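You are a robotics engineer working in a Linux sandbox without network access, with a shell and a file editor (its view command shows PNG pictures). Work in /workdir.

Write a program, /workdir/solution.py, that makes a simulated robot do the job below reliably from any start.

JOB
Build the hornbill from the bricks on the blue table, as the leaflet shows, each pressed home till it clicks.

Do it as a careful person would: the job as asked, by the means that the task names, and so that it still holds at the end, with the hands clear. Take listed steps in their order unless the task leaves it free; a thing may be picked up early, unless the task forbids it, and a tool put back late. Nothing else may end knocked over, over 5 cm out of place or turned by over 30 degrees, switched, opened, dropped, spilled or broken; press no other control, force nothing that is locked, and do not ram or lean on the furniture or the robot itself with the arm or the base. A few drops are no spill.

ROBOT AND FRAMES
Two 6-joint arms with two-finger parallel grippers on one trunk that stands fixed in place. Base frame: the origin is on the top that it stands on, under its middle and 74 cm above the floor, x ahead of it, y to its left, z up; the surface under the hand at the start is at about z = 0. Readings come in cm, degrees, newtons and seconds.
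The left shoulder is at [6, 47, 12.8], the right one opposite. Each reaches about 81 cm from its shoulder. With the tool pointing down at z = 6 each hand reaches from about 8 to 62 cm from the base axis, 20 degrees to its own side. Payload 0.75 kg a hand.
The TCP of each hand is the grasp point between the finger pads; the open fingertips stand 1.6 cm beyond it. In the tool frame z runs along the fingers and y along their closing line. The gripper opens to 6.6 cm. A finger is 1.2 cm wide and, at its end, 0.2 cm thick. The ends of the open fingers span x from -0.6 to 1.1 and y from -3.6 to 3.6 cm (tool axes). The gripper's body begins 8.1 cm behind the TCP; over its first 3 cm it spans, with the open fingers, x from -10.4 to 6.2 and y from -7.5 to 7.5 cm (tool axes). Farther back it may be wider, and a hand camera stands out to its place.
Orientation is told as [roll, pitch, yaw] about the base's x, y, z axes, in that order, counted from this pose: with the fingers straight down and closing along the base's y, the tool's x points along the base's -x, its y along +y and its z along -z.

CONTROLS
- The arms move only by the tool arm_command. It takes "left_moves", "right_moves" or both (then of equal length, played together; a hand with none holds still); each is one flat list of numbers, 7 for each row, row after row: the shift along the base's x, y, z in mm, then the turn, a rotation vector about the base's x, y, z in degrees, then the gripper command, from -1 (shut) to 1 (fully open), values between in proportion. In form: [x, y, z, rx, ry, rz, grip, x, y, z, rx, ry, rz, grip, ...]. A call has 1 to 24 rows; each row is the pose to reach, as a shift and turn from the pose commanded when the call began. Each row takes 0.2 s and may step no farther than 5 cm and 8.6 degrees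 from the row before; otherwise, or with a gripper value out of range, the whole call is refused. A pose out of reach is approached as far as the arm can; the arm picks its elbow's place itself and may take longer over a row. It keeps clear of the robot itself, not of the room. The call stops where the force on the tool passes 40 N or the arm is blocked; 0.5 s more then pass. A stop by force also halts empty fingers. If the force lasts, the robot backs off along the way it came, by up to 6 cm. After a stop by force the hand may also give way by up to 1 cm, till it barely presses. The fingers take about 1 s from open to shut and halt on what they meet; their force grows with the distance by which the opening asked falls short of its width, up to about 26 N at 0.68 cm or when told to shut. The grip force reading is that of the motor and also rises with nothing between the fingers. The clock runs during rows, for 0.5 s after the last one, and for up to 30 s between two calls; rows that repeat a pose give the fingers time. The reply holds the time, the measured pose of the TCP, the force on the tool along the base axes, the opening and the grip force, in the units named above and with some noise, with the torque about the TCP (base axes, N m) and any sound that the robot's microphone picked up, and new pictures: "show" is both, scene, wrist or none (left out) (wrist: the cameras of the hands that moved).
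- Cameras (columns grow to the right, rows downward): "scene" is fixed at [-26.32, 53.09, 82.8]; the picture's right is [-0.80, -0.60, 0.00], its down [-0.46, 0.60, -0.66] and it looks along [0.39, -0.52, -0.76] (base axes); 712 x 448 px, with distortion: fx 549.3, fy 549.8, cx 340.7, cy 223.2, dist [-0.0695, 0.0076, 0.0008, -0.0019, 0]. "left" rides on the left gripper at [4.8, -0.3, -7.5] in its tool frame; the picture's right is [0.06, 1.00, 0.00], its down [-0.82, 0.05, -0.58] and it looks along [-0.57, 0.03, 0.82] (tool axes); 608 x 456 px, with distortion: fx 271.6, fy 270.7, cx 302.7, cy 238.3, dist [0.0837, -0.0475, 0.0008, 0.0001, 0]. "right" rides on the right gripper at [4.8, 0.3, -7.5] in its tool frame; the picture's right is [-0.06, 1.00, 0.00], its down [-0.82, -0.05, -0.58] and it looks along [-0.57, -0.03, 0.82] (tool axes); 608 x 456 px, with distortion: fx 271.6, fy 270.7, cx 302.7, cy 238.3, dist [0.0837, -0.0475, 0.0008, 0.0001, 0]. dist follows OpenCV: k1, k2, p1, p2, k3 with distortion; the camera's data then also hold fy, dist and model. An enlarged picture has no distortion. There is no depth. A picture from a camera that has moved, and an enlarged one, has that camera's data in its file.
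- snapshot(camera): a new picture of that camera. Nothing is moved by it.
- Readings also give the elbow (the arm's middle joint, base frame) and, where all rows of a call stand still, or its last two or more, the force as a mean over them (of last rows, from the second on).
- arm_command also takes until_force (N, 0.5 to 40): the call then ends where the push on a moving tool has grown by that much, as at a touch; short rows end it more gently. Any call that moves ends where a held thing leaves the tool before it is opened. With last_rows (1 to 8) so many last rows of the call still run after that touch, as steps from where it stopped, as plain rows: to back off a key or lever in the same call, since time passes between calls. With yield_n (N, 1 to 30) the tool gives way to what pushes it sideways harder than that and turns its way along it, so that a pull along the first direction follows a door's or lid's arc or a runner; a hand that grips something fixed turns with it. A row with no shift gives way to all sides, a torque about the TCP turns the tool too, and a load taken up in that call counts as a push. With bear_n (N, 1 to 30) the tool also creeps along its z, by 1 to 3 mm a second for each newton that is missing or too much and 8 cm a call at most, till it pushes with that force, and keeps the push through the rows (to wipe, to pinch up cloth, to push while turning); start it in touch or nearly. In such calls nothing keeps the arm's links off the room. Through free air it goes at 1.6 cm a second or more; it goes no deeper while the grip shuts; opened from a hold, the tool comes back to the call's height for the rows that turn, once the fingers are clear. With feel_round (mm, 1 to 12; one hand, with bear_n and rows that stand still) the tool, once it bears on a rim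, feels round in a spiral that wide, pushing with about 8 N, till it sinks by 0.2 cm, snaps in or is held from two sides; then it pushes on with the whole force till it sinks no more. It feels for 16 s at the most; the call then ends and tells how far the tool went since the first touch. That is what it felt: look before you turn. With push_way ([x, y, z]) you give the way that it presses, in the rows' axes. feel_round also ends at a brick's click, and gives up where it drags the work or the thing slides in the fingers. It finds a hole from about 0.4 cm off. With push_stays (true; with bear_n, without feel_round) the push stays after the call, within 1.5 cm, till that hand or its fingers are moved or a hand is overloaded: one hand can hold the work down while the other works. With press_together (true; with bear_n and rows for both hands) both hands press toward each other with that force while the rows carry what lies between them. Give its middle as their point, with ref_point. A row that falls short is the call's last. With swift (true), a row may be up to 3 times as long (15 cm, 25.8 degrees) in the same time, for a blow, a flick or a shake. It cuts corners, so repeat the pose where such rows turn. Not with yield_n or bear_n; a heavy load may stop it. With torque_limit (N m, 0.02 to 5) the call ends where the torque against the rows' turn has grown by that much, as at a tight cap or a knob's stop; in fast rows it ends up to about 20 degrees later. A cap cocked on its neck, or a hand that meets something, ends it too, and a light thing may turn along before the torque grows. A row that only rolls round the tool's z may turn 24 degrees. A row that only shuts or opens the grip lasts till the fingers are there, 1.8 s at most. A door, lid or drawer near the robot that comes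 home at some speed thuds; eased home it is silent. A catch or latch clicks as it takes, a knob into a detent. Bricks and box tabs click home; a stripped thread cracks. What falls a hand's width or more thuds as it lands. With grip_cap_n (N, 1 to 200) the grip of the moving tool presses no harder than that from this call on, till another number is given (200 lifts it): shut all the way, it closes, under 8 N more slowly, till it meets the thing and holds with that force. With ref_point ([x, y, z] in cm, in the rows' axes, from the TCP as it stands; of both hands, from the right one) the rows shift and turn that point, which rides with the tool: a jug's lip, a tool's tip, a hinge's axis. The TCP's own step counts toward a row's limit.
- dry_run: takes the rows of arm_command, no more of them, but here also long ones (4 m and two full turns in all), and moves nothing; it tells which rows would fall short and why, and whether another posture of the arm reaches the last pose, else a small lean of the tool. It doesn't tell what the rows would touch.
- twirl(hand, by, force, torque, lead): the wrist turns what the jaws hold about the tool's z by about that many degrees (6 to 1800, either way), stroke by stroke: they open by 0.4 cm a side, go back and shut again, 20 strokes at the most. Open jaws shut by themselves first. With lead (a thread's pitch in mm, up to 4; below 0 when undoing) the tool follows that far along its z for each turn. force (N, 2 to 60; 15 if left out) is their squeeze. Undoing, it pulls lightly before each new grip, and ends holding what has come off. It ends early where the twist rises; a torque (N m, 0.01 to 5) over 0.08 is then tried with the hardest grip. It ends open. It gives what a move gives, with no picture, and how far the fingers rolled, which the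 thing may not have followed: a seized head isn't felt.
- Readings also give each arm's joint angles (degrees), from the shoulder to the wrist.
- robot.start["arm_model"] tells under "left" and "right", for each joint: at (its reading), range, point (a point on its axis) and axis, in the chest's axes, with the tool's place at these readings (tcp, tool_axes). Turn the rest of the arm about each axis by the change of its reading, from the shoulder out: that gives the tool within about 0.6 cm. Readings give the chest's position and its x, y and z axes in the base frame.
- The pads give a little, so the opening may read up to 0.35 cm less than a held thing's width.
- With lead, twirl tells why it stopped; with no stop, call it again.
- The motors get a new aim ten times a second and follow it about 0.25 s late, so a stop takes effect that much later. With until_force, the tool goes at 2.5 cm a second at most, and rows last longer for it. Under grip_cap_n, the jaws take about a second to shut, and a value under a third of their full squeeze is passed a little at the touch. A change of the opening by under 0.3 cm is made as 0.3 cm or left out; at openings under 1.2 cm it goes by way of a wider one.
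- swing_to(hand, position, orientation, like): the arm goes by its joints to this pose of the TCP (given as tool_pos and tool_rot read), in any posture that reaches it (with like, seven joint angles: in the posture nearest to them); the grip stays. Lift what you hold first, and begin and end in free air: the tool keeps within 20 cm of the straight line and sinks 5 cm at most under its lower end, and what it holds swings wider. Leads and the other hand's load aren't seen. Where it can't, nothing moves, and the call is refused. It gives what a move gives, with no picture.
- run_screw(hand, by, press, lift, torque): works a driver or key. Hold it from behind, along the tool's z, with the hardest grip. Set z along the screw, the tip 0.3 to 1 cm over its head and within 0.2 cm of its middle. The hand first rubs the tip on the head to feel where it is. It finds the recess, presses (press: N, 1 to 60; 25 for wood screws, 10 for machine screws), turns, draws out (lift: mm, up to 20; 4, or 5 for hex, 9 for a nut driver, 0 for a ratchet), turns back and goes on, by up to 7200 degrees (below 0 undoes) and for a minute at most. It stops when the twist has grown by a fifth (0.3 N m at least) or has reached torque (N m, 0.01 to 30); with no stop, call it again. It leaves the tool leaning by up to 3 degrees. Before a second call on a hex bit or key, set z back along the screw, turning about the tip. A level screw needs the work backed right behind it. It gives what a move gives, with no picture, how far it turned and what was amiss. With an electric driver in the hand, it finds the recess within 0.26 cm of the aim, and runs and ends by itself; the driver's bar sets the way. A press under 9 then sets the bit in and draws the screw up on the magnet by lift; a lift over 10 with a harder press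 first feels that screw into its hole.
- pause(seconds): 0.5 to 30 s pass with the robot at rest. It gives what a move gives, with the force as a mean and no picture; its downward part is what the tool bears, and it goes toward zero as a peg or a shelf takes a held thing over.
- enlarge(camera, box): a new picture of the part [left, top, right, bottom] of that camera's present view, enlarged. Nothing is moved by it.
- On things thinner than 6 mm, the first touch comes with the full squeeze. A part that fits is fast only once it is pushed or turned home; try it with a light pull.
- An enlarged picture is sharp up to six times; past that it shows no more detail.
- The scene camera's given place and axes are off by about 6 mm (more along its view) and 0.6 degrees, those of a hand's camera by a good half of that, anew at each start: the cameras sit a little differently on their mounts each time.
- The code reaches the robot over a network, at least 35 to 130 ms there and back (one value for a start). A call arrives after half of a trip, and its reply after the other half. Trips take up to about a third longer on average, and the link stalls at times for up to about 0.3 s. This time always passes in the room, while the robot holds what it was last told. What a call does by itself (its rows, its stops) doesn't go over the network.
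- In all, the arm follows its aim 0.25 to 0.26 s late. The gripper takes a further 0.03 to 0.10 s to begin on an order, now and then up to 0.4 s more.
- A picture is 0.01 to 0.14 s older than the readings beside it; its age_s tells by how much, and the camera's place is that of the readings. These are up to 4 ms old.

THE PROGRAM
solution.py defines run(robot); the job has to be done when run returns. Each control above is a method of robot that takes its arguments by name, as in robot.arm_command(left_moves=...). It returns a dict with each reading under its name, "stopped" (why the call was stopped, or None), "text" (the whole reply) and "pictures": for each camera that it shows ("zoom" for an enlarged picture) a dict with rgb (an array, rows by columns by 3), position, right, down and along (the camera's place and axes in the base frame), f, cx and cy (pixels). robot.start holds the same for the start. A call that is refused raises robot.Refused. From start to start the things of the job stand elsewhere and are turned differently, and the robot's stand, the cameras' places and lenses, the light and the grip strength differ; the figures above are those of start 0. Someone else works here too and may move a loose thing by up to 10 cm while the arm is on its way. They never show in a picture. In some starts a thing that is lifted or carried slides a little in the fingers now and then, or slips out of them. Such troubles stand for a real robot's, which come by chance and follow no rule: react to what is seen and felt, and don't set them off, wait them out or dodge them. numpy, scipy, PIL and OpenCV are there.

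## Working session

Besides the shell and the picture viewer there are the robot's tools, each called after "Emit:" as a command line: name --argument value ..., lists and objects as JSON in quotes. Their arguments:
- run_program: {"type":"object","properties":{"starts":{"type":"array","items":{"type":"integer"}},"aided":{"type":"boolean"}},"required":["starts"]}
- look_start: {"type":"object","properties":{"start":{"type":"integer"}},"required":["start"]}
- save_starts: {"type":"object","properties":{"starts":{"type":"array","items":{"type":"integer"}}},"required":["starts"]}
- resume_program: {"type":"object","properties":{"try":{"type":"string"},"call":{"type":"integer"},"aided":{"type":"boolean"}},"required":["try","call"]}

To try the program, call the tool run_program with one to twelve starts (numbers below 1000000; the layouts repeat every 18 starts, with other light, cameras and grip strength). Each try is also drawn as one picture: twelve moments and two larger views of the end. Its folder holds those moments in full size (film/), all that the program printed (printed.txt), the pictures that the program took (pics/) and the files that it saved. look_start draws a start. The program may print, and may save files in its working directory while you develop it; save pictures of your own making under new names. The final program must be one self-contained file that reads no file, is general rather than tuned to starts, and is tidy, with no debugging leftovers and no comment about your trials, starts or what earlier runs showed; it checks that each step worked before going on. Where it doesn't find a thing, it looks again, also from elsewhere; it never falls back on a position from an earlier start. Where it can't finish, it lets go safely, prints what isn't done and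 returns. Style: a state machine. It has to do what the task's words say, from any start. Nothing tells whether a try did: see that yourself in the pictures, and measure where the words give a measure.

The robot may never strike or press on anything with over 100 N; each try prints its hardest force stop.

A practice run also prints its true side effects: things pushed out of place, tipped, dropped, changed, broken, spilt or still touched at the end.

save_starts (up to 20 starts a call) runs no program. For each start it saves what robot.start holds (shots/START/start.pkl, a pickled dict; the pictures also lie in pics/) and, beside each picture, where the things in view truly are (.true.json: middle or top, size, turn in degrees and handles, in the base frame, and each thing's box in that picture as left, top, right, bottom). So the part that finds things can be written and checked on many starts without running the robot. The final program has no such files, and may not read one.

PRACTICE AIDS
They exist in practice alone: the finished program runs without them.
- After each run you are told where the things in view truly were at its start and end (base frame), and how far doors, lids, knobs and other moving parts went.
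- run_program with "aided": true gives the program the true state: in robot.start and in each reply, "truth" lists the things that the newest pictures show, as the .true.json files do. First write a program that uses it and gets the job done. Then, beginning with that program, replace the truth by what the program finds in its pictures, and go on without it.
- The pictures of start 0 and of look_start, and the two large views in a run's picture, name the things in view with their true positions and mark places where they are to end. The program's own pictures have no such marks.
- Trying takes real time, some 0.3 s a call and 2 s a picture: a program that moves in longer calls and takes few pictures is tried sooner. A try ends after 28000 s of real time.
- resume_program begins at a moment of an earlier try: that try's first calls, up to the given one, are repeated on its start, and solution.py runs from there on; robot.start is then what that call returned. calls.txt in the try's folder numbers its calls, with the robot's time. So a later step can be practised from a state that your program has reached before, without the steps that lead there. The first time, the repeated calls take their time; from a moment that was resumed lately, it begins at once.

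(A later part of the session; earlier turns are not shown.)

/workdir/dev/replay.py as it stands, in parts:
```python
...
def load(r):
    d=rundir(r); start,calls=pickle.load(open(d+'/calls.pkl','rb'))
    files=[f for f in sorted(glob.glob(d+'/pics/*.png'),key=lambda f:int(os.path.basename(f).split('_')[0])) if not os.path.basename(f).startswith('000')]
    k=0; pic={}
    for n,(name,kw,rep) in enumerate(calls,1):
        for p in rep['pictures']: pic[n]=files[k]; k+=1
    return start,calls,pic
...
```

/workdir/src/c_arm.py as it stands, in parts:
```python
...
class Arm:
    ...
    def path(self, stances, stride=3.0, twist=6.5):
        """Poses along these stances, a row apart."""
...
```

```bash
cd /workdir && cp -r src src_v19; for s in 0 4 7 9; do echo == $s; python dev/sum.py 19 $s; done; awk '$1>=440' runs/019_start7/log.txt | grep -v 'learn\|off \|state' | cut -c1-140
```

```text
== 0
[0] step 1: prep SURV@6 <bro2x4b/R 0.50> vm app gr fit... pr click25. H0.85/-0.09
[71] step 2: <whi2x2s/R 1.06> app gr fit.... pr click15. H0.89/0.44
[102] step 3: <whi2x3b/R 0.59> app gr fit... pr click25. H0.87/0.32
[132] step 4: <bla2x2s/L 0.86> vm app gr fit..... pr click25. H0.85/-0.68
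[175] step 5: <bla2x2b/L 0.74> app gr fit... pr click15. H0.83/-0.37
[203] step 6: <bla2x2s/L 0.99> app gr fit..... pr click15. H0.78/-0.34
[237] step 7: <bla2x2b/R 0.80> vm app gr fit... pr click20. H0.80/-0.65
[281] step 8: <yel2x3s/L 0.96> vm HALT@313(there is no clear way) REC@313 vm app gr fit... pr click10. H0.79/0.86
[368] step 9: <red2x2s/L 0.50> app gr fit..... pr click25. H0.87/-0.42
[402] step 10:
== 4
[0] step 1: prep SURV@7 <bro2x4b/R 0.50> vm app gr fit... pr click29. H0.86/-0.33
[78] step 2: <whi2x2s/R 0.71> app gr fit... pr click32. H0.84/0.37
[111] step 3: <whi2x3b/R 0.50> app gr fit..... pr click25. H0.87/0.19
[144] step 4: <bla2x2s/L 4.80> app gr PUT@161 <bla2x2s/R 0.91> app gr fit..... pr click20. H0.94/-0.46
[206] step 5: <bla2x2b/R 0.50> app gr fit.... pr click25. H0.83/-0.25
[239] step 6: <bla2x2s/L 4.80> app gr PUT@256 <bla2x2s/R 0.98> app gr fit..... pr. H0.82/1.83
[298] step 7: <bla2x2b/R 0.50> app gr fit.... pr click20. H0.81/0.01
[328] step 8: <yel2x3s/R 6.91> app gr fit....... pr. fit...... pr click15. H0.83/-0.52
[384] step 9: <red2x2s/L 4.80> app gr PUT@400 <red2x2s/R 0.80> app gr fit... pr click20. H0.94/0.14
[445] step 10:
== 7
[0] step 1: prep SURV@7 <bro2x4b/R 0.50> vm app gr fit... pr click29. H0.86/-0.29
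[73] step 2: <whi2x2s/L 5.04> app gr PUT@92 <whi2x2s/R 1.01> app gr fit..... HALT@132(row 13 (right hand): the force on the tool passed its limit) REC@132 fit... pr click15. H0.84/0.35
[145] step 3: <whi2x3b/R 0.50> app gr fit...... pr click25. H0.89/0.41
[183] step 4: <bla2x2s/R 0.50> app gr fit... pr click20. H0.85/-0.79
[212] step 5: <bla2x2b/R 0.50> app gr fit... pr click20. H0.85/-0.18
[241] step 6: <bla2x2s/L 4.80> app gr PUT@258 <bla2x2s/R 0.95> app gr fit... pr click20. H0.86/-0.99
[301] step 7: <bla2x2b/L 5.01> app gr PUT@321 <bla2x2b/R 0.80> app gr fit..... pr click32. H0.84/-0.86
[370] step 8: <yel2x3s/R 0.50> app gr fit.......... pr click15. H0.84/0.06
[411] step 9: <red2x2s/L 4.80> app gr PUT@428 <red2x2s/R 0.80> app gr fit... pr. H0.91/2.98
[469] step 10:
== 9
[0] step 1: prep SURV@7 <bro2x4b/R 0.50> vm app gr fit...... pr click25. H0.84/-0.18
[60] step 2: <whi2x2s/R 0.50> app gr fit... pr click15. H0.87/0.05
[91] step 3: <whi2x3b/R 0.50> app gr fit... pr click29. H0.88/0.09
[122] step 4: <bla2x2s/R 1.48> app gr fit... pr click25. H0.78/-0.37
[152] step 5: <bla2x2b/R 0.50> app gr app gr fit..... pr click25. H0.90/-0.15
[197] step 6: <bla2x2s/L 5.06> app <bla2x2s/R 1.77> app gr fit... pr click25. H0.88/-0.66
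[241] step 7: <bla2x2b/L 4.80> app gr PUT@258 <bla2x2b/R 0.96> app gr fit... pr click15. H0.89/-0.51
[299] step 8: <yel2x3s/R 0.77> app gr fit... pr click10. H0.80/-0.48
[326] step 9: <red2x2s/L 4.80> app gr PUT@345 <red2x2s/R 1.04> app gr fit..... pr click10. H0.82/-0.36
[388] step 10:
 441 plan red 2x2 slope right 0.80 [68.86 50.34 0.75 30.00 0.00 0.00]   
 445 seen right red 2x2 slope [0.00 0.00 0.00] 0.87 [24.94 0.33 -0.15] 100.87 0.42
 446 plan red 2x2 slope right 0.00 [68.03 50.81 0.75 32.84 0.00 0.00]   
 449   sight 0.87 [-0.06 -0.02 0.05 -0.05 0.08 0.13]
 451   sight 0.92 [-0.02 0.03 0.00 0.17 0.25 0.12]
 453   sight 0.93 [-0.00 0.01 -0.02 0.14 -0.22 0.00]
 454   gap 3.05
 456   hold 0.94 [0.00 -0.01 -0.01 0.20 0.02 -0.49] [-0.07 0.01 0.72]
 460   hold 0.91 [0.00 -0.00 0.01 0.11 0.04 -0.10] [-0.07 0.01 0.73]
 460   sight 0.84 [-0.06 -0.28 0.21 -0.76 -0.17 -0.15]
 460   MISS [-5.97 1.81 44.99] [-1.59 -1.91 1.67] F [1.80 6.10 1.80] lag [4.13 3.09 6.88]
 462   hold 0.91 [0.00 0.01 -0.04 -0.22 -0.09 0.11] [-0.06 0.01 0.69]
 462   sight 0.81 [0.06 0.03 -0.00 0.14 -0.25 0.30]
 462   MISS [2.36 -0.90 7.87] [-0.34 -0.58 -1.87] F [0.30 0.60 1.60] lag [-1.88 -1.43 -1.46]
 464   hold 0.90 [-0.01 -0.00 0.01 0.11 -0.01 -0.03] [-0.07 0.01 0.70]
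 464   sight 0.79 [-0.05 0.05 -0.02 0.22 -0.03 -0.15]
 464   MISS [0.21 0.05 3.56] [-0.18 -0.22 0.29] F [0.60 0.50 3.00] lag [-0.52 -0.02 1.47]
 466   hold 0.91 [-0.00 -0.00 -0.00 -0.00 -0.02 0.03] [-0.07 0.01 0.70]
 466   sight 0.79 [-0.06 -0.18 -0.03 -0.03 0.02 0.27]
 466   MISS [0.23 0.06 3.47] [-0.07 -0.69 0.32] F [-0.10 0.60 -1.10] lag [-0.56 -1.62 -0.42]
 469   sight 0.74 [0.01 0.06 0.11 0.34 -0.20 -0.41]
 469   HOME 0.91 [0.30 0.06 2.98] [0.03 -0.57 0.41] True
```

```bash
cd /workdir && cat > /tmp/t.py <<'E'
import sys; sys.path.insert(0,'dev')
from replay import *
for s in (4,7):
    st,calls,pic=load(f'19/{s}')
    print(s,[(n,r['heard']) for n,(nm,k,r) in enumerate(calls,1) if r.get('heard')])
E
python /tmp/t.py; awk '$1>=228 && $1<=239 || $1>=283 && $1<=298|| $1>=318 && $1<=328' runs/019_start4/log.txt | grep 'MISS\|push\|HOME\|>>' | cut -c1-140; echo;  awk '$1>=120 && $1<=140 || $1>=385 && $1<=411' runs/019_start7/log.txt | grep 'MISS\|push\|HOME\|>>' | cut -c1-140
```

```text
4 [(73, 'click'), (106, 'click'), (139, 'click'), (201, 'click'), (202, 'pop'), (234, 'click'), (235, 'pop'), (292, 'click'), (323, 'click'), (379, 'click'), (440, 'click')]
7 [(68, 'click'), (140, 'click'), (178, 'click'), (207, 'click'), (236, 'click'), (296, 'click'), (365, 'click'), (406, 'click'), (407, 'pop'), (463, 'click')]
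 228   MISS [0.19 1.19 4.03] [-0.11 -0.19 0.17] F [1.60 -0.10 10.10] lag [-0.89 0.84 1.86]
 230   MISS [0.13 0.06 2.75] [0.09 -0.15 -0.15] F [0.40 1.30 7.20] lag [-0.64 -0.41 1.23]
 231   push 10 [0.60 2.30 8.50] 0.21 
 232   push 15 [2.00 3.20 10.50] 0.02 
 233   push 20 [-0.60 1.30 13.60] -0.03 
 234   push 25 [0.20 3.90 19.10] -0.06 click
 235    >> ['heard: pop']
 236   MISS [0.03 0.08 -0.04] [-0.05 0.27 0.16] F [1.00 1.70 -2.20] lag [-0.42 -2.37 0.53]
 239   HOME 0.83 [0.10 0.00 -0.25] [-0.32 0.09 0.11] True
 285   MISS [4.07 1.31 45.29] [1.35 1.17 0.46] F [-0.60 1.30 1.50] lag [3.19 3.12 5.59]
 287   MISS [6.42 -1.41 10.55] [-0.21 -0.24 -0.60] F [1.70 0.70 2.80] lag [-1.45 -1.07 1.73]
 289   MISS [0.98 -0.65 4.14] [-1.94 -0.22 0.97] F [0.20 -3.00 4.80] lag [-0.71 -0.03 0.60]
 291   MISS [0.98 -0.53 3.96] [0.72 -0.20 0.53] F [0.90 0.10 7.60] lag [-0.06 0.92 1.79]
 293   MISS [1.04 -0.61 3.94] [-0.52 -0.16 0.56] F [-0.60 -1.00 8.30] lag [-1.15 -1.54 1.75]
 295   MISS [0.81 -0.20 3.41] [0.66 -0.62 0.43] F [-0.50 1.00 -0.70] lag [0.11 -1.00 0.11]
 298   HOME 0.82 [-0.20 -0.09 1.83] [0.66 0.01 0.33] True
 318   MISS [0.17 -0.56 5.17] [0.20 1.25 -0.12] F [0.40 1.20 5.10] lag [0.09 1.05 2.75]
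 320   MISS [0.21 -0.20 3.10] [0.26 -0.39 -0.22] F [1.50 -0.20 9.20] lag [1.26 -0.40 1.32]
 321   push 10 [0.70 3.20 12.60] 0.15 
 322   push 15 [-0.50 -0.20 12.80] -0.00 
 323   push 20 [-0.50 1.40 18.40] -0.03 click
 325   MISS [-0.31 -0.02 0.13] [0.32 -0.63 0.03] F [-0.20 1.60 1.20] lag [0.00 -0.00 0.10]
 328   HOME 0.81 [-0.39 -0.07 0.01] [0.18 -0.70 0.16] True

 123   MISS [5.01 2.62 49.52] [0.41 -2.09 -0.03] F [0.00 0.20 2.10] lag [3.18 0.40 10.27]
 125   MISS [6.66 1.79 8.48] [0.17 -0.68 -0.79] F [-0.10 -0.80 1.00] lag [-0.03 -1.99 -1.11]
 127   MISS [-0.11 0.72 4.28] [-0.33 0.33 0.07] F [-0.50 -1.30 6.70] lag [1.12 -0.11 1.99]
 129   MISS [-1.38 -4.35 16.68] [-0.12 8.40 -0.15] F [-3.80 -5.80 26.50] lag [-0.39 7.52 14.06]
 131   MISS [10.82 1.89 4.38] [0.16 -0.88 0.28] F [-3.80 -6.50 24.00] lag [-1.85 -5.91 -3.67]
 132    >> ['stopped in row 13 (right hand): the force on the tool passed its limit at 40 N (the readings are from after the stop); the comm
 134   MISS [5.34 -2.07 4.14] [-0.06 -0.95 -0.40] F [0.50 0.60 0.20] lag [0.00 0.00 0.00]
 136   MISS [0.02 0.73 4.44] [0.06 0.13 -0.34] F [-2.30 -3.40 12.90] lag [0.71 -0.35 2.23]
 138   MISS [0.26 -0.03 2.92] [0.03 0.07 -0.08] F [-1.40 -1.50 9.80] lag [0.19 0.77 0.94]
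 139   push 10 [0.60 -0.20 8.10] 0.03 
 140   push 15 [1.70 2.20 12.10] 0.02 click
 386   MISS [8.23 0.08 34.19] [-0.28 0.54 -1.03] F [0.40 1.00 2.30] lag [0.72 1.28 -4.79]
 388   MISS [5.15 2.41 7.36] [-0.04 0.01 -0.25] F [0.00 1.00 1.30] lag [-1.96 1.34 -2.23]
 390   MISS [1.31 0.51 3.68] [0.31 -0.58 -0.26] F [2.00 0.60 7.90] lag [0.13 1.40 1.76]
 392   MISS [0.53 1.09 4.04] [-0.20 0.60 0.36] F [0.20 0.00 6.50] lag [-0.79 0.00 1.60]
 394   MISS [1.35 0.74 4.49] [0.28 -0.07 -0.22] F [0.60 0.50 9.20] lag [-0.98 -0.19 2.13]
 396   MISS [1.58 -0.40 4.41] [0.13 -0.34 0.18] F [1.40 0.60 6.40] lag [1.07 0.32 2.48]
 398   MISS [0.79 0.17 4.16] [-0.11 0.54 0.20] F [1.90 -0.30 7.60] lag [-0.11 0.34 2.26]
 400   MISS [0.81 0.57 4.47] [-0.06 -0.83 0.11] F [0.80 0.30 4.70] lag [-0.87 -0.17 2.14]
 402   MISS [1.32 -0.77 4.09] [0.02 1.00 0.00] F [2.00 -0.20 8.80] lag [0.65 -0.73 2.34]
 404   MISS [0.25 0.13 3.06] [-0.02 -0.42 0.28] F [1.80 0.90 3.90] lag [0.32 -0.24 1.34]
 405   push 10 [0.90 0.90 5.60] 0.18 
 406   push 15 [0.80 3.00 12.00] 0.01 click
 407    >> ['heard: pop']
 408   MISS [-0.32 0.10 0.13] [-0.47 1.19 0.45] F [0.00 -0.90 -1.10] lag [0.10 -2.56 0.24]
 411   HOME 0.84 [-0.22 0.19 0.06] [-0.33 0.90 0.54] True
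```

```bash
cd /workdir && ls && wc -l src/*.py && cat build.sh
```

```text
build.sh
dev
pics
runs
shots
solution.py
src
src_v19
start0
v
  141 src/a_geom.py
  155 src/b_fit.py
  205 src/c_arm.py
  334 src/d_find.py
  278 src/e_plan.py
  576 src/f_job.py
 1689 total
#!/bin/bash
# ./build.sh [final]
cd /workdir
if [ "$1" = final ]; then cat src/*.py | grep -v '# dev$' > solution.py; else cat src/*.py dev/head.py > solution.py; fi
python -c "import ast;ast.parse(open('solution.py').read())"; wc -l solution.py
```

```bash
cd /workdir && cat src/a_geom.py src/b_fit.py
```

```text
import copy
from functools import cache

import cv2
import numpy as np
from scipy.spatial.transform import Rotation

# ----------------------------------------------------------------------------
# Poses (4 x 4 matrices, centimetres, degrees)
# ----------------------------------------------------------------------------

UP = np.array([0.0, 0.0, 1.0])
FINGERS_DOWN = np.diag([-1.0, 1.0, -1.0])


def pose(rot=None, pos=(0, 0, 0)):
    out = np.eye(4)
    if rot is not None:
        out[:3, :3] = rot
    out[:3, 3] = pos
    return out


def turn(vector):
    return Rotation.from_rotvec(np.asarray(vector, float), degrees=True).as_matrix()


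def turn_vector(rot):
    return Rotation.from_matrix(rot[:3, :3]).as_rotvec(degrees=True)


def flat_pose(x, y, yaw, z=0.0):
    return pose(turn([0, 0, yaw]), (x, y, z))


def inverse(a):
    return pose(a[:3, :3].T, -a[:3, :3].T @ a[:3, 3])


def carry(a, points):
    return np.asarray(points, float) @ a[:3, :3].T + a[:3, 3]


def yaw_of(a):
    return float(np.degrees(np.arctan2(a[1, 0], a[0, 0])))


def wrap(angle):
    return (angle + 180.0) % 360.0 - 180.0


def norm(vector):
    return float(np.linalg.norm(vector))


def unit(vector):
    vector = np.asarray(vector, float)
    return vector / np.maximum(np.linalg.norm(vector, axis=-1, keepdims=True), 1e-9)


def angle_between(a, b):
    return float(np.degrees(np.arccos(np.clip(unit(a) @ unit(b), -1, 1))))


def turn_onto(a, b):
    """The least rotation that takes direction a to direction b."""
    return turn(unit(np.cross(a, b)) * angle_between(a, b))


# ----------------------------------------------------------------------------
# The bricks
# ----------------------------------------------------------------------------

PITCH, BRICK_H, PLATE_H, LIP_H = 1.6, 1.92, 0.64, 0.66
STUD_R, HOLE_R, STUD_H, PLAY = 0.462, 0.296, 0.42, 0.02


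class Solid:
    """A convex side profile (x, z) drawn out along y, with hollow studs on top."""

    def __init__(self, profile, half_width, studs=(), step=0.16):
        profile = np.array(profile, float)
        self.studs = np.array(studs, float).reshape(-1, 2)
        self.top = profile[:, 1].max()
        self.half = np.array([np.abs(profile[:, 0]).max(), half_width])
        self.corners = np.array([(x, y, z) for x, z in profile for y in (-half_width, half_width)])
        normals, offsets, lines = [(0, 1, 0), (0, -1, 0)], [half_width] * 2, []
        for (x0, z0), (x1, z1) in zip(profile, np.roll(profile, -1, axis=0)):
            normals.append(unit([z1 - z0, 0, x0 - x1]))
            offsets.append(normals[-1] @ (x0, 0, z0))
            lines.append(((x0, -half_width, z0), (x0, half_width, z0)))
            lines += [((x0, y, z0), (x1, y, z1)) for y in (-half_width, half_width)]
        self.normals, self.offsets = np.array(normals, float), np.array(offsets)
        points, tangents, kinds = [], [], []
        for a, b in np.array(lines):
            count = max(1, round(norm(b - a) / step))
            points.append(a + np.outer((np.arange(count) + 0.5) / count, b - a))
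            tangents.append(np.tile(unit(b - a), (count, 1)))
            kinds.append(np.zeros(count, int))
        rims = ((STUD_R, STUD_H), (HOLE_R, STUD_H), (STUD_R, 0.0))
        for x, y in self.studs:
            for kind, (radius, z) in enumerate(rims, 1):
                a = np.linspace(0, 2 * np.pi, round(2 * np.pi * radius / step), endpoint=False)
                points.append(np.c_[x + radius * np.cos(a), y + radius * np.sin(a), 0 * a + self.top + z])
                tangents.append(np.c_[-np.sin(a), np.cos(a), 0 * a])
                kinds.append(np.full(len(a), kind))
        self.points, self.tangents, self.kinds = map(np.concatenate, (points, tangents, kinds))

    def distance(self, points):
        """How far points (in this solid's frame) lie outside it and its studs, at the least."""
        studs = STUD_H * (self.normals[:, 2] > 0.99) * (len(self.studs) > 0)
        return (points @ self.normals.T - self.offsets - studs).max(-1)

    def hides(self, points, eye, grow=-0.012):
        """Which points (in this solid's frame) it hides from the eye."""
        rays = eye - points
        room = self.offsets + grow - points @ self.normals.T
        rate = rays @ self.normals.T
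        rate[np.abs(rate) < 1e-9] = 1e-9
        t = room / rate
        hidden = np.where(rate < 0, t, 0).max(1).clip(0) < np.where(rate > 0, t, 1).min(1).clip(None, 1)
        if len(self.studs):
            rise = np.where(np.abs(rays[:, 2]) < 1e-9, 1e-9, rays[:, 2])
            ends = (np.array([[self.top], [self.top + STUD_H + grow]]) - points[:, 2]) / rise
            t0, t1 = ends.min(0).clip(0), ends.max(0).clip(None, 1)
            pick = np.flatnonzero((t0 < t1) & ~hidden)
            flat = rays[pick, None, :2]
            away = self.studs[None] - points[pick, None, :2]
            t = (away * flat).sum(2) / np.maximum((flat ** 2).sum(2), 1e-9)
            t = np.clip(t, t0[pick, None], t1[pick, None])
            hidden[pick] = (((away - t[..., None] * flat) ** 2).sum(2) < (STUD_R + grow) ** 2).any(1)
        return hidden


def brick_solid(long, wide=2, height=BRICK_H, sloped=False):
    """Its origin is the middle of its foot; a slope falls toward +x from one row of studs."""
    x, y = long * PITCH / 2 - PLAY, wide * PITCH / 2 - PLAY
    top = [(x, LIP_H), (PITCH - x, height)] if sloped else [(x, height)]
    studs = [((i - (long - 1) / 2) * PITCH, (j - (wide - 1) / 2) * PITCH)
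             for i in range(1 if sloped else long) for j in range(wide)]
    return Solid([(-x, 0), (x, 0), *top, (-x, height)], y, studs)


# ----------------------------------------------------------------------------
# Pictures, and fitting the edges of known solids to them
# ----------------------------------------------------------------------------

class View:
    """A picture freed of distortion, with the camera's pose as the robot reads it."""

    def __init__(self, picture):
        self.rgb = np.ascontiguousarray(picture["rgb"], np.uint8)
        self.height, self.width = self.rgb.shape[:2]
        self.f = np.array([picture["f"], picture.get("fy", picture["f"])], float)
        self.c = np.array([picture["cx"], picture["cy"]], float)
        self.valid = np.ones(self.rgb.shape[:2], bool)
        if np.any(picture.get("dist", 0)):
            lens = np.array([[self.f[0], 0, self.c[0]], [0, self.f[1], self.c[1]], [0, 0, 1]])
            u, v = cv2.initUndistortRectifyMap(lens, np.array(picture["dist"], float), None, lens,
                                               (self.width, self.height), cv2.CV_32FC1)
            self.rgb = cv2.remap(self.rgb, u, v, cv2.INTER_CUBIC, borderMode=cv2.BORDER_REPLICATE)
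            self.valid = (u >= 0) & (v >= 0) & (u <= self.width - 1) & (v <= self.height - 1)
        axes = np.array([picture["right"], picture["down"], picture["along"]], float).T
        self.pose = pose(Rotation.from_matrix(axes).as_matrix(), picture["position"])
        self._slopes = None

    def pixels(self, points):
        """Points in the camera's frame to pixels."""
        return points[..., :2] / np.maximum(points[..., 2:], 1e-3) * self.f + self.c

    def rays(self, pixels):
        flat = (np.asarray(pixels, float) - self.c) / self.f
        return np.concatenate([flat, np.ones_like(flat[..., :1])], -1)

    def inside(self, pixels, margin=0):
        return ((pixels >= margin) & (pixels <= np.array([self.width, self.height]) - 1 - margin)).all(-1)

    def lookup(self, image, pixels):
        u = np.clip(np.rint(pixels[..., 0]), 0, self.width - 1).astype(int)
        v = np.clip(np.rint(pixels[..., 1]), 0, self.height - 1).astype(int)
        return image[v, u]

    def slopes(self):
        """The colour gradient as three planes (xx, xy, yy), in units of the picture's grain."""
        if self._slopes is None:
            tone = np.sqrt(cv2.GaussianBlur(self.rgb.astype(np.float32), (0, 0), 0.8) + 12)
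            grey = tone.mean(2, keepdims=True)
            tone = np.concatenate([grey, 0.6 * (tone - grey)], 2)
            gx, gy = cv2.Scharr(tone, -1, 1, 0), cv2.Scharr(tone, -1, 0, 1)
            planes = np.dstack([(gx * gx).sum(2), (gx * gy).sum(2), (gy * gy).sum(2)])
            self._slopes = planes / max(np.percentile(planes[::3, ::3, 0] + planes[::3, ::3, 2], 45), 0.05)
        return self._slopes

    def edge_strength(self, pixels, normals):
        """How strong an edge with these normals is at these pixels (rows share a normal)."""
        s = cv2.remap(self.slopes(), pixels.astype(np.float32), None, cv2.INTER_LINEAR)
        nx, ny = normals[:, :1], normals[:, 1:]
        across = s[..., 0] * nx * nx + 2 * s[..., 1] * nx * ny + s[..., 2] * ny * ny
        whole = s[..., 0] + s[..., 2] + 1e-6
        return np.sqrt(across.clip(0)) * (across / whole).clip(0, 1) ** 3


def visible_edges(view, parts, place, screens=()):
    """Edge points and tangents (in the body's frame) that show when it lies at place.

    parts and screens list (solid, pose): parts in the body's frame, screens in the camera's.
    """
    points = np.concatenate([carry(at, solid.points) for solid, at in parts])
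    tangents = np.concatenate([solid.tangents @ at[:3, :3].T for solid, at in parts])
    kinds = np.concatenate([solid.kinds for solid, _ in parts])
    seen = carry(place, points)
    pixels = view.pixels(seen)
    end_on = np.abs((unit(seen) * (tangents @ place[:3, :3].T)).sum(1)) > 0.95
    keep = (seen[:, 2] > 1) & ~end_on & view.inside(pixels, 3) & view.lookup(view.valid, pixels)
    blockers = [(solid, place @ at, -0.012) for solid, at in parts] + [(s, at, 0.06) for s, at in screens]
    for solid, at, grow in blockers:
        back = inverse(at)
        keep[keep] = ~solid.hides(carry(back, seen[keep]), back[:3, 3], grow)
    return points[keep], tangents[keep], kinds[keep]


def edge_pixels(view, place, points, tangents):
    """Pixels, normals, and how each moves along its normal with the body's shift and turn."""
    seen = carry(place, points)
    pixels = view.pixels(seen)
    along = unit(view.pixels(seen + 0.01 * tangents @ place[:3, :3].T) - pixels)
    normals = np.c_[-along[:, 1], along[:, 0]]
    scaled = normals * view.f / seen[:, 2:]
    pull = np.c_[scaled, -(scaled * seen[:, :2]).sum(1) / seen[:, 2]] @ place[:3, :3]
    return pixels, normals, np.c_[pull, np.radians(np.cross(points, pull))]


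def edge_support(view, place, points, tangents):
    """For each edge point, from 0 to 1, whether the picture has an edge right there."""
    if not len(points):
        return np.zeros(0)
    pixels, normals, _ = edge_pixels(view, place, points, tangents)
    offsets = np.array([-2.5, -0.8, 0, 0.8, 2.5])
    strength = view.edge_strength(pixels[:, None] + offsets[:, None] * normals[:, None], normals)
    here = strength[:, 1:4].max(1)
    ridge = (here / (strength[:, [0, 4]].max(1) + 1e-6)).clip(0, 1.2) / 1.2
    return here ** 2 / (here ** 2 + 2.5 ** 2) * ridge ** 2


def fit_edges(view, parts, place, slack, reach=(8, 4, 2.5), screens=()):
    """Refine a body's pose in the camera's frame.

    slack tells how far it may be from place: three shifts (cm) and three turns (degrees) in
    its own axes. reach lists the search widths in pixels. Gives the pose and the edges' support.
    """
    anchor = place
    stiffness = np.diag(1 / np.square(np.asarray(slack, float)))
    for width in reach:
        points, tangents, _ = visible_edges(view, parts, place, screens)
        if len(points) < 12:
            return place, np.zeros(1)
        pixels, normals, rates = edge_pixels(view, place, points, tangents)
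        offsets = np.arange(-np.ceil(1.6 * width) - 1, np.ceil(1.6 * width) + 1.1, 0.5)
        strength = view.edge_strength(pixels[:, None] + offsets[:, None] * normals[:, None], normals)
        before, here, after = strength[:, :-2], strength[:, 1:-1], strength[:, 2:]
        weight = np.where((here > before) & (here >= after), here ** 2 / (here ** 2 + 3.0 ** 2), 0)
        spots = offsets[1:-1] + 0.25 * (after - before) / np.maximum(2 * here - before - after, 1e-6)
        best = np.argsort(-weight, axis=1)[:, :8]
        weight, spots = np.take_along_axis(weight, best, 1), np.take_along_axis(spots, best, 1)
        off = inverse(anchor) @ place
        off = np.r_[off[:3, 3], turn_vector(off)]
        step = np.zeros(6)
        for sigma in np.geomspace(0.6 * width, max(0.7, 0.2 * width), 10):
            misses = spots - (rates @ step)[:, None]
            votes = weight * np.exp(-0.5 * (misses / sigma) ** 2)
            total = votes.sum(1)
            miss = (votes * misses).sum(1) / (total + 1e-9)
            trust = total / (total + 0.25) / (6 * sigma ** 2)
            normal = (rates.T * trust) @ rates + stiffness
            step += np.linalg.solve(normal, rates.T @ (trust * miss) - stiffness @ (off + step))
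        place = place @ pose(turn(step[3:]), step[:3])
    return place, edge_support(view, place, points, tangents)


def slide_search(view, parts, place, width, screens=(), count=1):
    """Poses to which the body comes when its edges slide over the picture to where they fit."""
    points, tangents, _ = visible_edges(view, parts, place, screens)
    if len(points) < 12:
        return []
    every = max(1, len(points) // 260)
    pixels, normals, _ = edge_pixels(view, place, points[::every], tangents[::every])
    stride = max(1.5, width / 20)
    line = np.arange(-width, width + 0.1, stride)
    shifts = np.stack(np.meshgrid(line, line), -1).reshape(-1, 2)
    strength = view.edge_strength(pixels[:, None] + shifts[None], normals)
    score = (strength ** 2 / (strength ** 2 + 3.0 ** 2)).mean(0).reshape(len(line), -1).astype(np.float32)
    peaks = np.flatnonzero(score >= cv2.dilate(score, np.ones((5, 5))))
    peaks = peaks[np.argsort(-score.ravel()[peaks])[:count]]
    middle = carry(place, points.mean(0))
    moves = [view.rays(view.pixels(middle) + shifts[k]) * middle[2] - middle for k in peaks]
    return [(float(score.ravel()[k]), pose(pos=move) @ place) for k, move in zip(peaks, moves)]
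```

```bash
cd /workdir && cat src/c_arm.py
```

```text
# ----------------------------------------------------------------------------
# The arms. All poses are those of the grip: the point between the fingertips.
# ----------------------------------------------------------------------------

TIPS = pose(pos=(0.3, 0, 1.6))                               # the grip in the tool's frame
FULL_GAP = 6.6
JOINTS = [0, 1, 3, 4, 5, 6]
DEAD_BAND = np.array([0.4, 0.7, 0.5, 0.4, 0.5, 0.85])        # degrees that a joint trails its command
GIVE = np.array([0, 0.23, 0.24, 0, 0, 0])                    # degrees that it yields per N m
UPPER_AND_FOREARM, WRIST_TO_TIPS, WRIST_LIMIT = 60.2, 21.6, 168.0


class Halted(Exception):
    """A move ended early: the arm met something, or the brick left the fingers."""


def nudged(a, step):
    """The pose shifted and turned by a step of six numbers in the base's axes."""
    return pose(turn(step[3:]) @ a[:3, :3], a[:3, 3] + step[:3])


def step_between(a, b):
    return np.r_[b[:3, 3] - a[:3, 3], turn_vector(b[:3, :3] @ a[:3, :3].T)]


def raised(a, height):
    return pose(pos=(0, 0, height)) @ a


class Arm:
    """One arm with its gripper. It commands each joint ahead by that joint's dead band."""

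    def __init__(self, robot, side):
        self.robot, self.side = robot, side
        model = robot.start["arm_model"][side]
        chest = pose(Rotation.from_matrix(np.transpose(robot.start["chest axes"])).as_matrix(),
                     robot.start["chest position"])
        self.zero = np.array(model["at"])[JOINTS]
        self.pivots = carry(chest, model["point"])[JOINTS]
        self.axes = unit(np.array(model["axis"])[JOINTS]) @ chest[:3, :3].T
        axes = Rotation.from_matrix(np.transpose(model["tool_axes"])).as_matrix()
        self.home = chest @ pose(axes, model["tcp"]) @ TIPS
        self.shoulder = self.pivots[1]
        self.lean_error, self.rise_error, self.levelled = np.zeros(3), 0.0, False
        self.heard = ""
        self.read(robot.start)
        self.aim = self.pose               # where the command brings the grip if nothing is in the way
        self.lead = np.zeros(6)            # how far the command is ahead of the aim, joint by joint
        self.opening = FULL_GAP

    def read(self, reply):
        side = self.side
        rot = Rotation.from_euler("xyz", reply[side + "_tool_rot"], degrees=True).as_matrix()
        self.pose = self.corrected(pose(rot @ FINGERS_DOWN, reply[side + "_tool_pos"]) @ TIPS)
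        self.joints = np.array(reply[side + "_joint angles"])[JOINTS]
        self.gap = reply[side + "_finger_gap"]
        self.force = np.array(reply[side + "_wrist_force"])
        self.heard += str(reply.get("heard") or "")

    def bearing(self, grip):
        return np.degrees(np.arctan2(*(grip[:2, 3] - self.shoulder[:2])[::-1]))

    def corrected(self, grip, way=1):
        """A pose as the motors read it, put right by what the camera has shown (way -1: back)."""
        return nudged(grip, way * np.r_[0, 0, self.rise_error, turn([0, 0, self.bearing(grip)]) @ self.lean_error])

    def level_by(self, place):
        """Correct the readings so that a thing seen at this place stands level on the table, if it may."""
        tilt = turn_onto(place[:3, 2], UP)
        height = (self.pose[:3, 3] + tilt @ (place[:3, 3] - self.pose[:3, 3]))[2]
        if self.levelled and (norm(turn_vector(tilt)) > 4 or abs(height) > 0.8):
            return
        self.levelled = True
        self.lean_error = self.lean_error + turn([0, 0, -self.bearing(self.pose)]) @ turn_vector(tilt)
        self.rise_error -= height
        step = np.r_[0, 0, -height, turn_vector(tilt)]
        self.pose, self.aim = nudged(self.pose, step), nudged(self.aim, step)

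    def forward(self, joints):
        """The grip's pose at these joint angles, and its step for a degree of each joint."""
        chain, pivots, axes = np.eye(4), [], []
        for axis, pivot, rot in zip(self.axes, self.pivots, turn(self.axes * (joints - self.zero)[:, None])):
            pivots.append(carry(chain, pivot))
            axes.append(chain[:3, :3] @ axis)
            chain = chain @ pose(rot, pivot - rot @ pivot)
        grip = chain @ self.home
        return grip, np.r_[np.radians(np.cross(axes, grip[:3, 3] - pivots)).T, np.transpose(axes)]

    def solve(self, goal, joints):
        for _ in range(4):
            grip, rates = self.forward(joints)
            change = np.linalg.solve(rates.T @ rates + 1e-5 * np.eye(6), rates.T @ step_between(grip, goal))
            joints = joints + np.clip(change, -15, 15)
        return joints, rates

    def stance(self, grip):
        """A pose as bearing and distance from the shoulder, height, wrist angle and two tilts."""
        bearing, tilt = self.bearing(grip), turn_onto(-UP, grip[:3, 2])
        wrist = wrap(yaw_of(tilt.T @ grip[:3, :3] @ FINGERS_DOWN) - bearing)
        return np.r_[bearing, norm(grip[:2, 3] - self.shoulder[:2]), grip[2, 3], wrist, turn_vector(tilt)[:2]]

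    def pose_of(self, stance):
        bearing, distance, height, wrist, *tilt = stance
        x, y = self.shoulder[:2] + distance * turn([0, 0, bearing])[:2, 0]
        return pose(turn([*tilt, 0]) @ turn([0, 0, bearing + wrist]) @ FINGERS_DOWN, (x, y, height))

    def spare_reach(self, grips):
        """By how much the arm could reach beyond the farthest of these poses."""
        wrists = grips[:, :3, 3] - WRIST_TO_TIPS * grips[:, :3, 2]
        return UPPER_AND_FOREARM - np.linalg.norm(wrists - self.shoulder, axis=1).max()

    def can_take(self, grips):
        """Whether the robot's own check lets the arm go to these poses, one after the other."""
        start, rows = self.corrected(self.aim, -1) @ inverse(TIPS), []
        yaw = self.stance(self.aim)[[0, 3]].sum()
        for grip in grips:
            step = step_between(start, self.corrected(grip, -1) @ inverse(TIPS))
            wanted = self.stance(grip)[[0, 3]].sum() - yaw
            ways = [step[3:] + laps * 360 * unit(step[3:]) for laps in (0, -1)]
            rows += [*10 * step[:3], *min(ways, key=lambda way: norm(way - wanted * UP)), 1.0]
        try:
            return "short" not in self.robot.dry_run(**{self.side + "_moves": rows})["text"]
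        except self.robot.Refused:
            return False

    def path(self, stances, stride=3.0, twist=6.5):
        """Poses along these stances, a row apart."""
        poses = []
        for a, b in zip(stances, stances[1:]):
            change = b - a
            length = norm([np.radians(change[0]) * max(a[1], b[1]), *change[1:3]])
            angle = abs(change[0] + change[3]) + norm(change[4:])
            count = int(np.ceil(max(length / stride, angle / twist, 1e-3)))
            poses += [self.pose_of(a + change * k / count) for k in range(1, count + 1)]
        return poses

    def believe(self, share=1.0):
        """Take this share of the last miss as lasting, so that the next move makes up for it."""
        self.aim = nudged(self.aim, step_between(self.aim, self.pose) * share)

    def follow(self, poses, opening=None, pushes=None):
        """Go through these poses, a row each, pushing down by so many newtons."""
        self.opening = self.opening if opening is None else opening
        start = self.corrected(self.aim, -1)
        joints, rates = self.solve(start, self.joints)
        rows = [(nudged(start, rates @ self.lead), self.aim)]
        for aim, push in zip(poses, pushes or [None] * len(poses)):
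            goal, before = self.corrected(aim, -1), joints
            joints, rates = self.solve(goal, joints)
            if push is None:
                self.lead = np.clip(self.lead + 8 * (joints - before), -DEAD_BAND, DEAD_BAND)
            else:
                self.lead = -GIVE * np.degrees(rates[2]) * push / 100
            last = rows[-1][0]
            step = step_between(last, nudged(goal, rates @ self.lead))
            count = int(max(norm(step[:3]) / 4.6, norm(step[3:]) / 8.3)) + 1
            rows += [(nudged(last, step * k / count), aim) for k in range(1, count + 1)]
        while len(rows) > 1:
            tools = [command @ inverse(TIPS) for command, _ in rows[:22]]
            moves = [[*step_between(tools[0], tool) * [10, 10, 10, 1, 1, 1], 2 * self.opening / FULL_GAP - 1]
                     for tool in tools[1:]]
            reply = self.robot.arm_command(**{self.side + "_moves": np.ravel(moves).tolist()})
            self.read(reply)
            rows = rows[len(moves):]
            self.aim = rows[0][1]
            miss = step_between(self.aim, self.pose)
            if reply["stopped"] or norm(miss[:3]) > 3.0 or norm(miss[3:]) > 10:
                self.aim, self.lead = self.pose, np.zeros(6)
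                raise Halted(reply["stopped"] or "the arm fell short")

    def go(self, goal, via=(), stride=3.0, opening=None):
        self.believe()
        self.follow(self.path([self.stance(self.pose), *via, self.stance(goal)], stride), opening)

    def rise(self, height, stride=3.0):
        self.go(raised(self.pose, height), stride=stride)

    def set_fingers(self, opening):
        self.follow([self.aim] * 2, opening)

    def ease(self):
        """Stop pushing: command the grip to where it is."""
        self.follow([self.pose] * 2, pushes=[0, 0])

    def stroke(self, goal, away=np.zeros(3), depth=0.0):
        """Back off, come down onto the goal with every joint on the move, and go on down by depth.

        Joints that all arrive from a known side stop much more exactly than after a small correction.
        """
        rates = self.solve(self.corrected(goal, -1), self.joints)[1]
        down = np.linalg.solve(rates, np.r_[-1.2 * UP, 0, 0, 0])
        change = down + np.linalg.solve(rates, np.r_[-away, 0, 0, 0])
        way = np.sign(np.where(np.abs(change) > 0.15, change, down))
        way[0] = np.sign(change[0]) if abs(change[0]) > 0.15 else 1
        way[3] = np.sign(rates[:3, 0] @ rates[:3, 3]) * way[0]
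        way[5] = 1
        back = -rates @ (way * np.maximum(np.abs(change), (0.4, 0.35, 0.35, 0.4, 0.35, 0.8)))
        start = nudged(goal, back)
        poses = [raised(self.aim, 0.6)] if self.aim[2, 3] < goal[2, 3] + 0.6 else []
        poses += self.path([self.stance((poses or [self.aim])[0]), self.stance(start)], 1.2) + [start]
        poses += [nudged(goal, back * share) for share in (0.78, 0.58, 0.4, 0.25, 0.13, 0.05, 0)]
        poses += [raised(goal, -depth * share) for share in (0.33, 0.67, 1) if depth]
        self.follow(poses)
```

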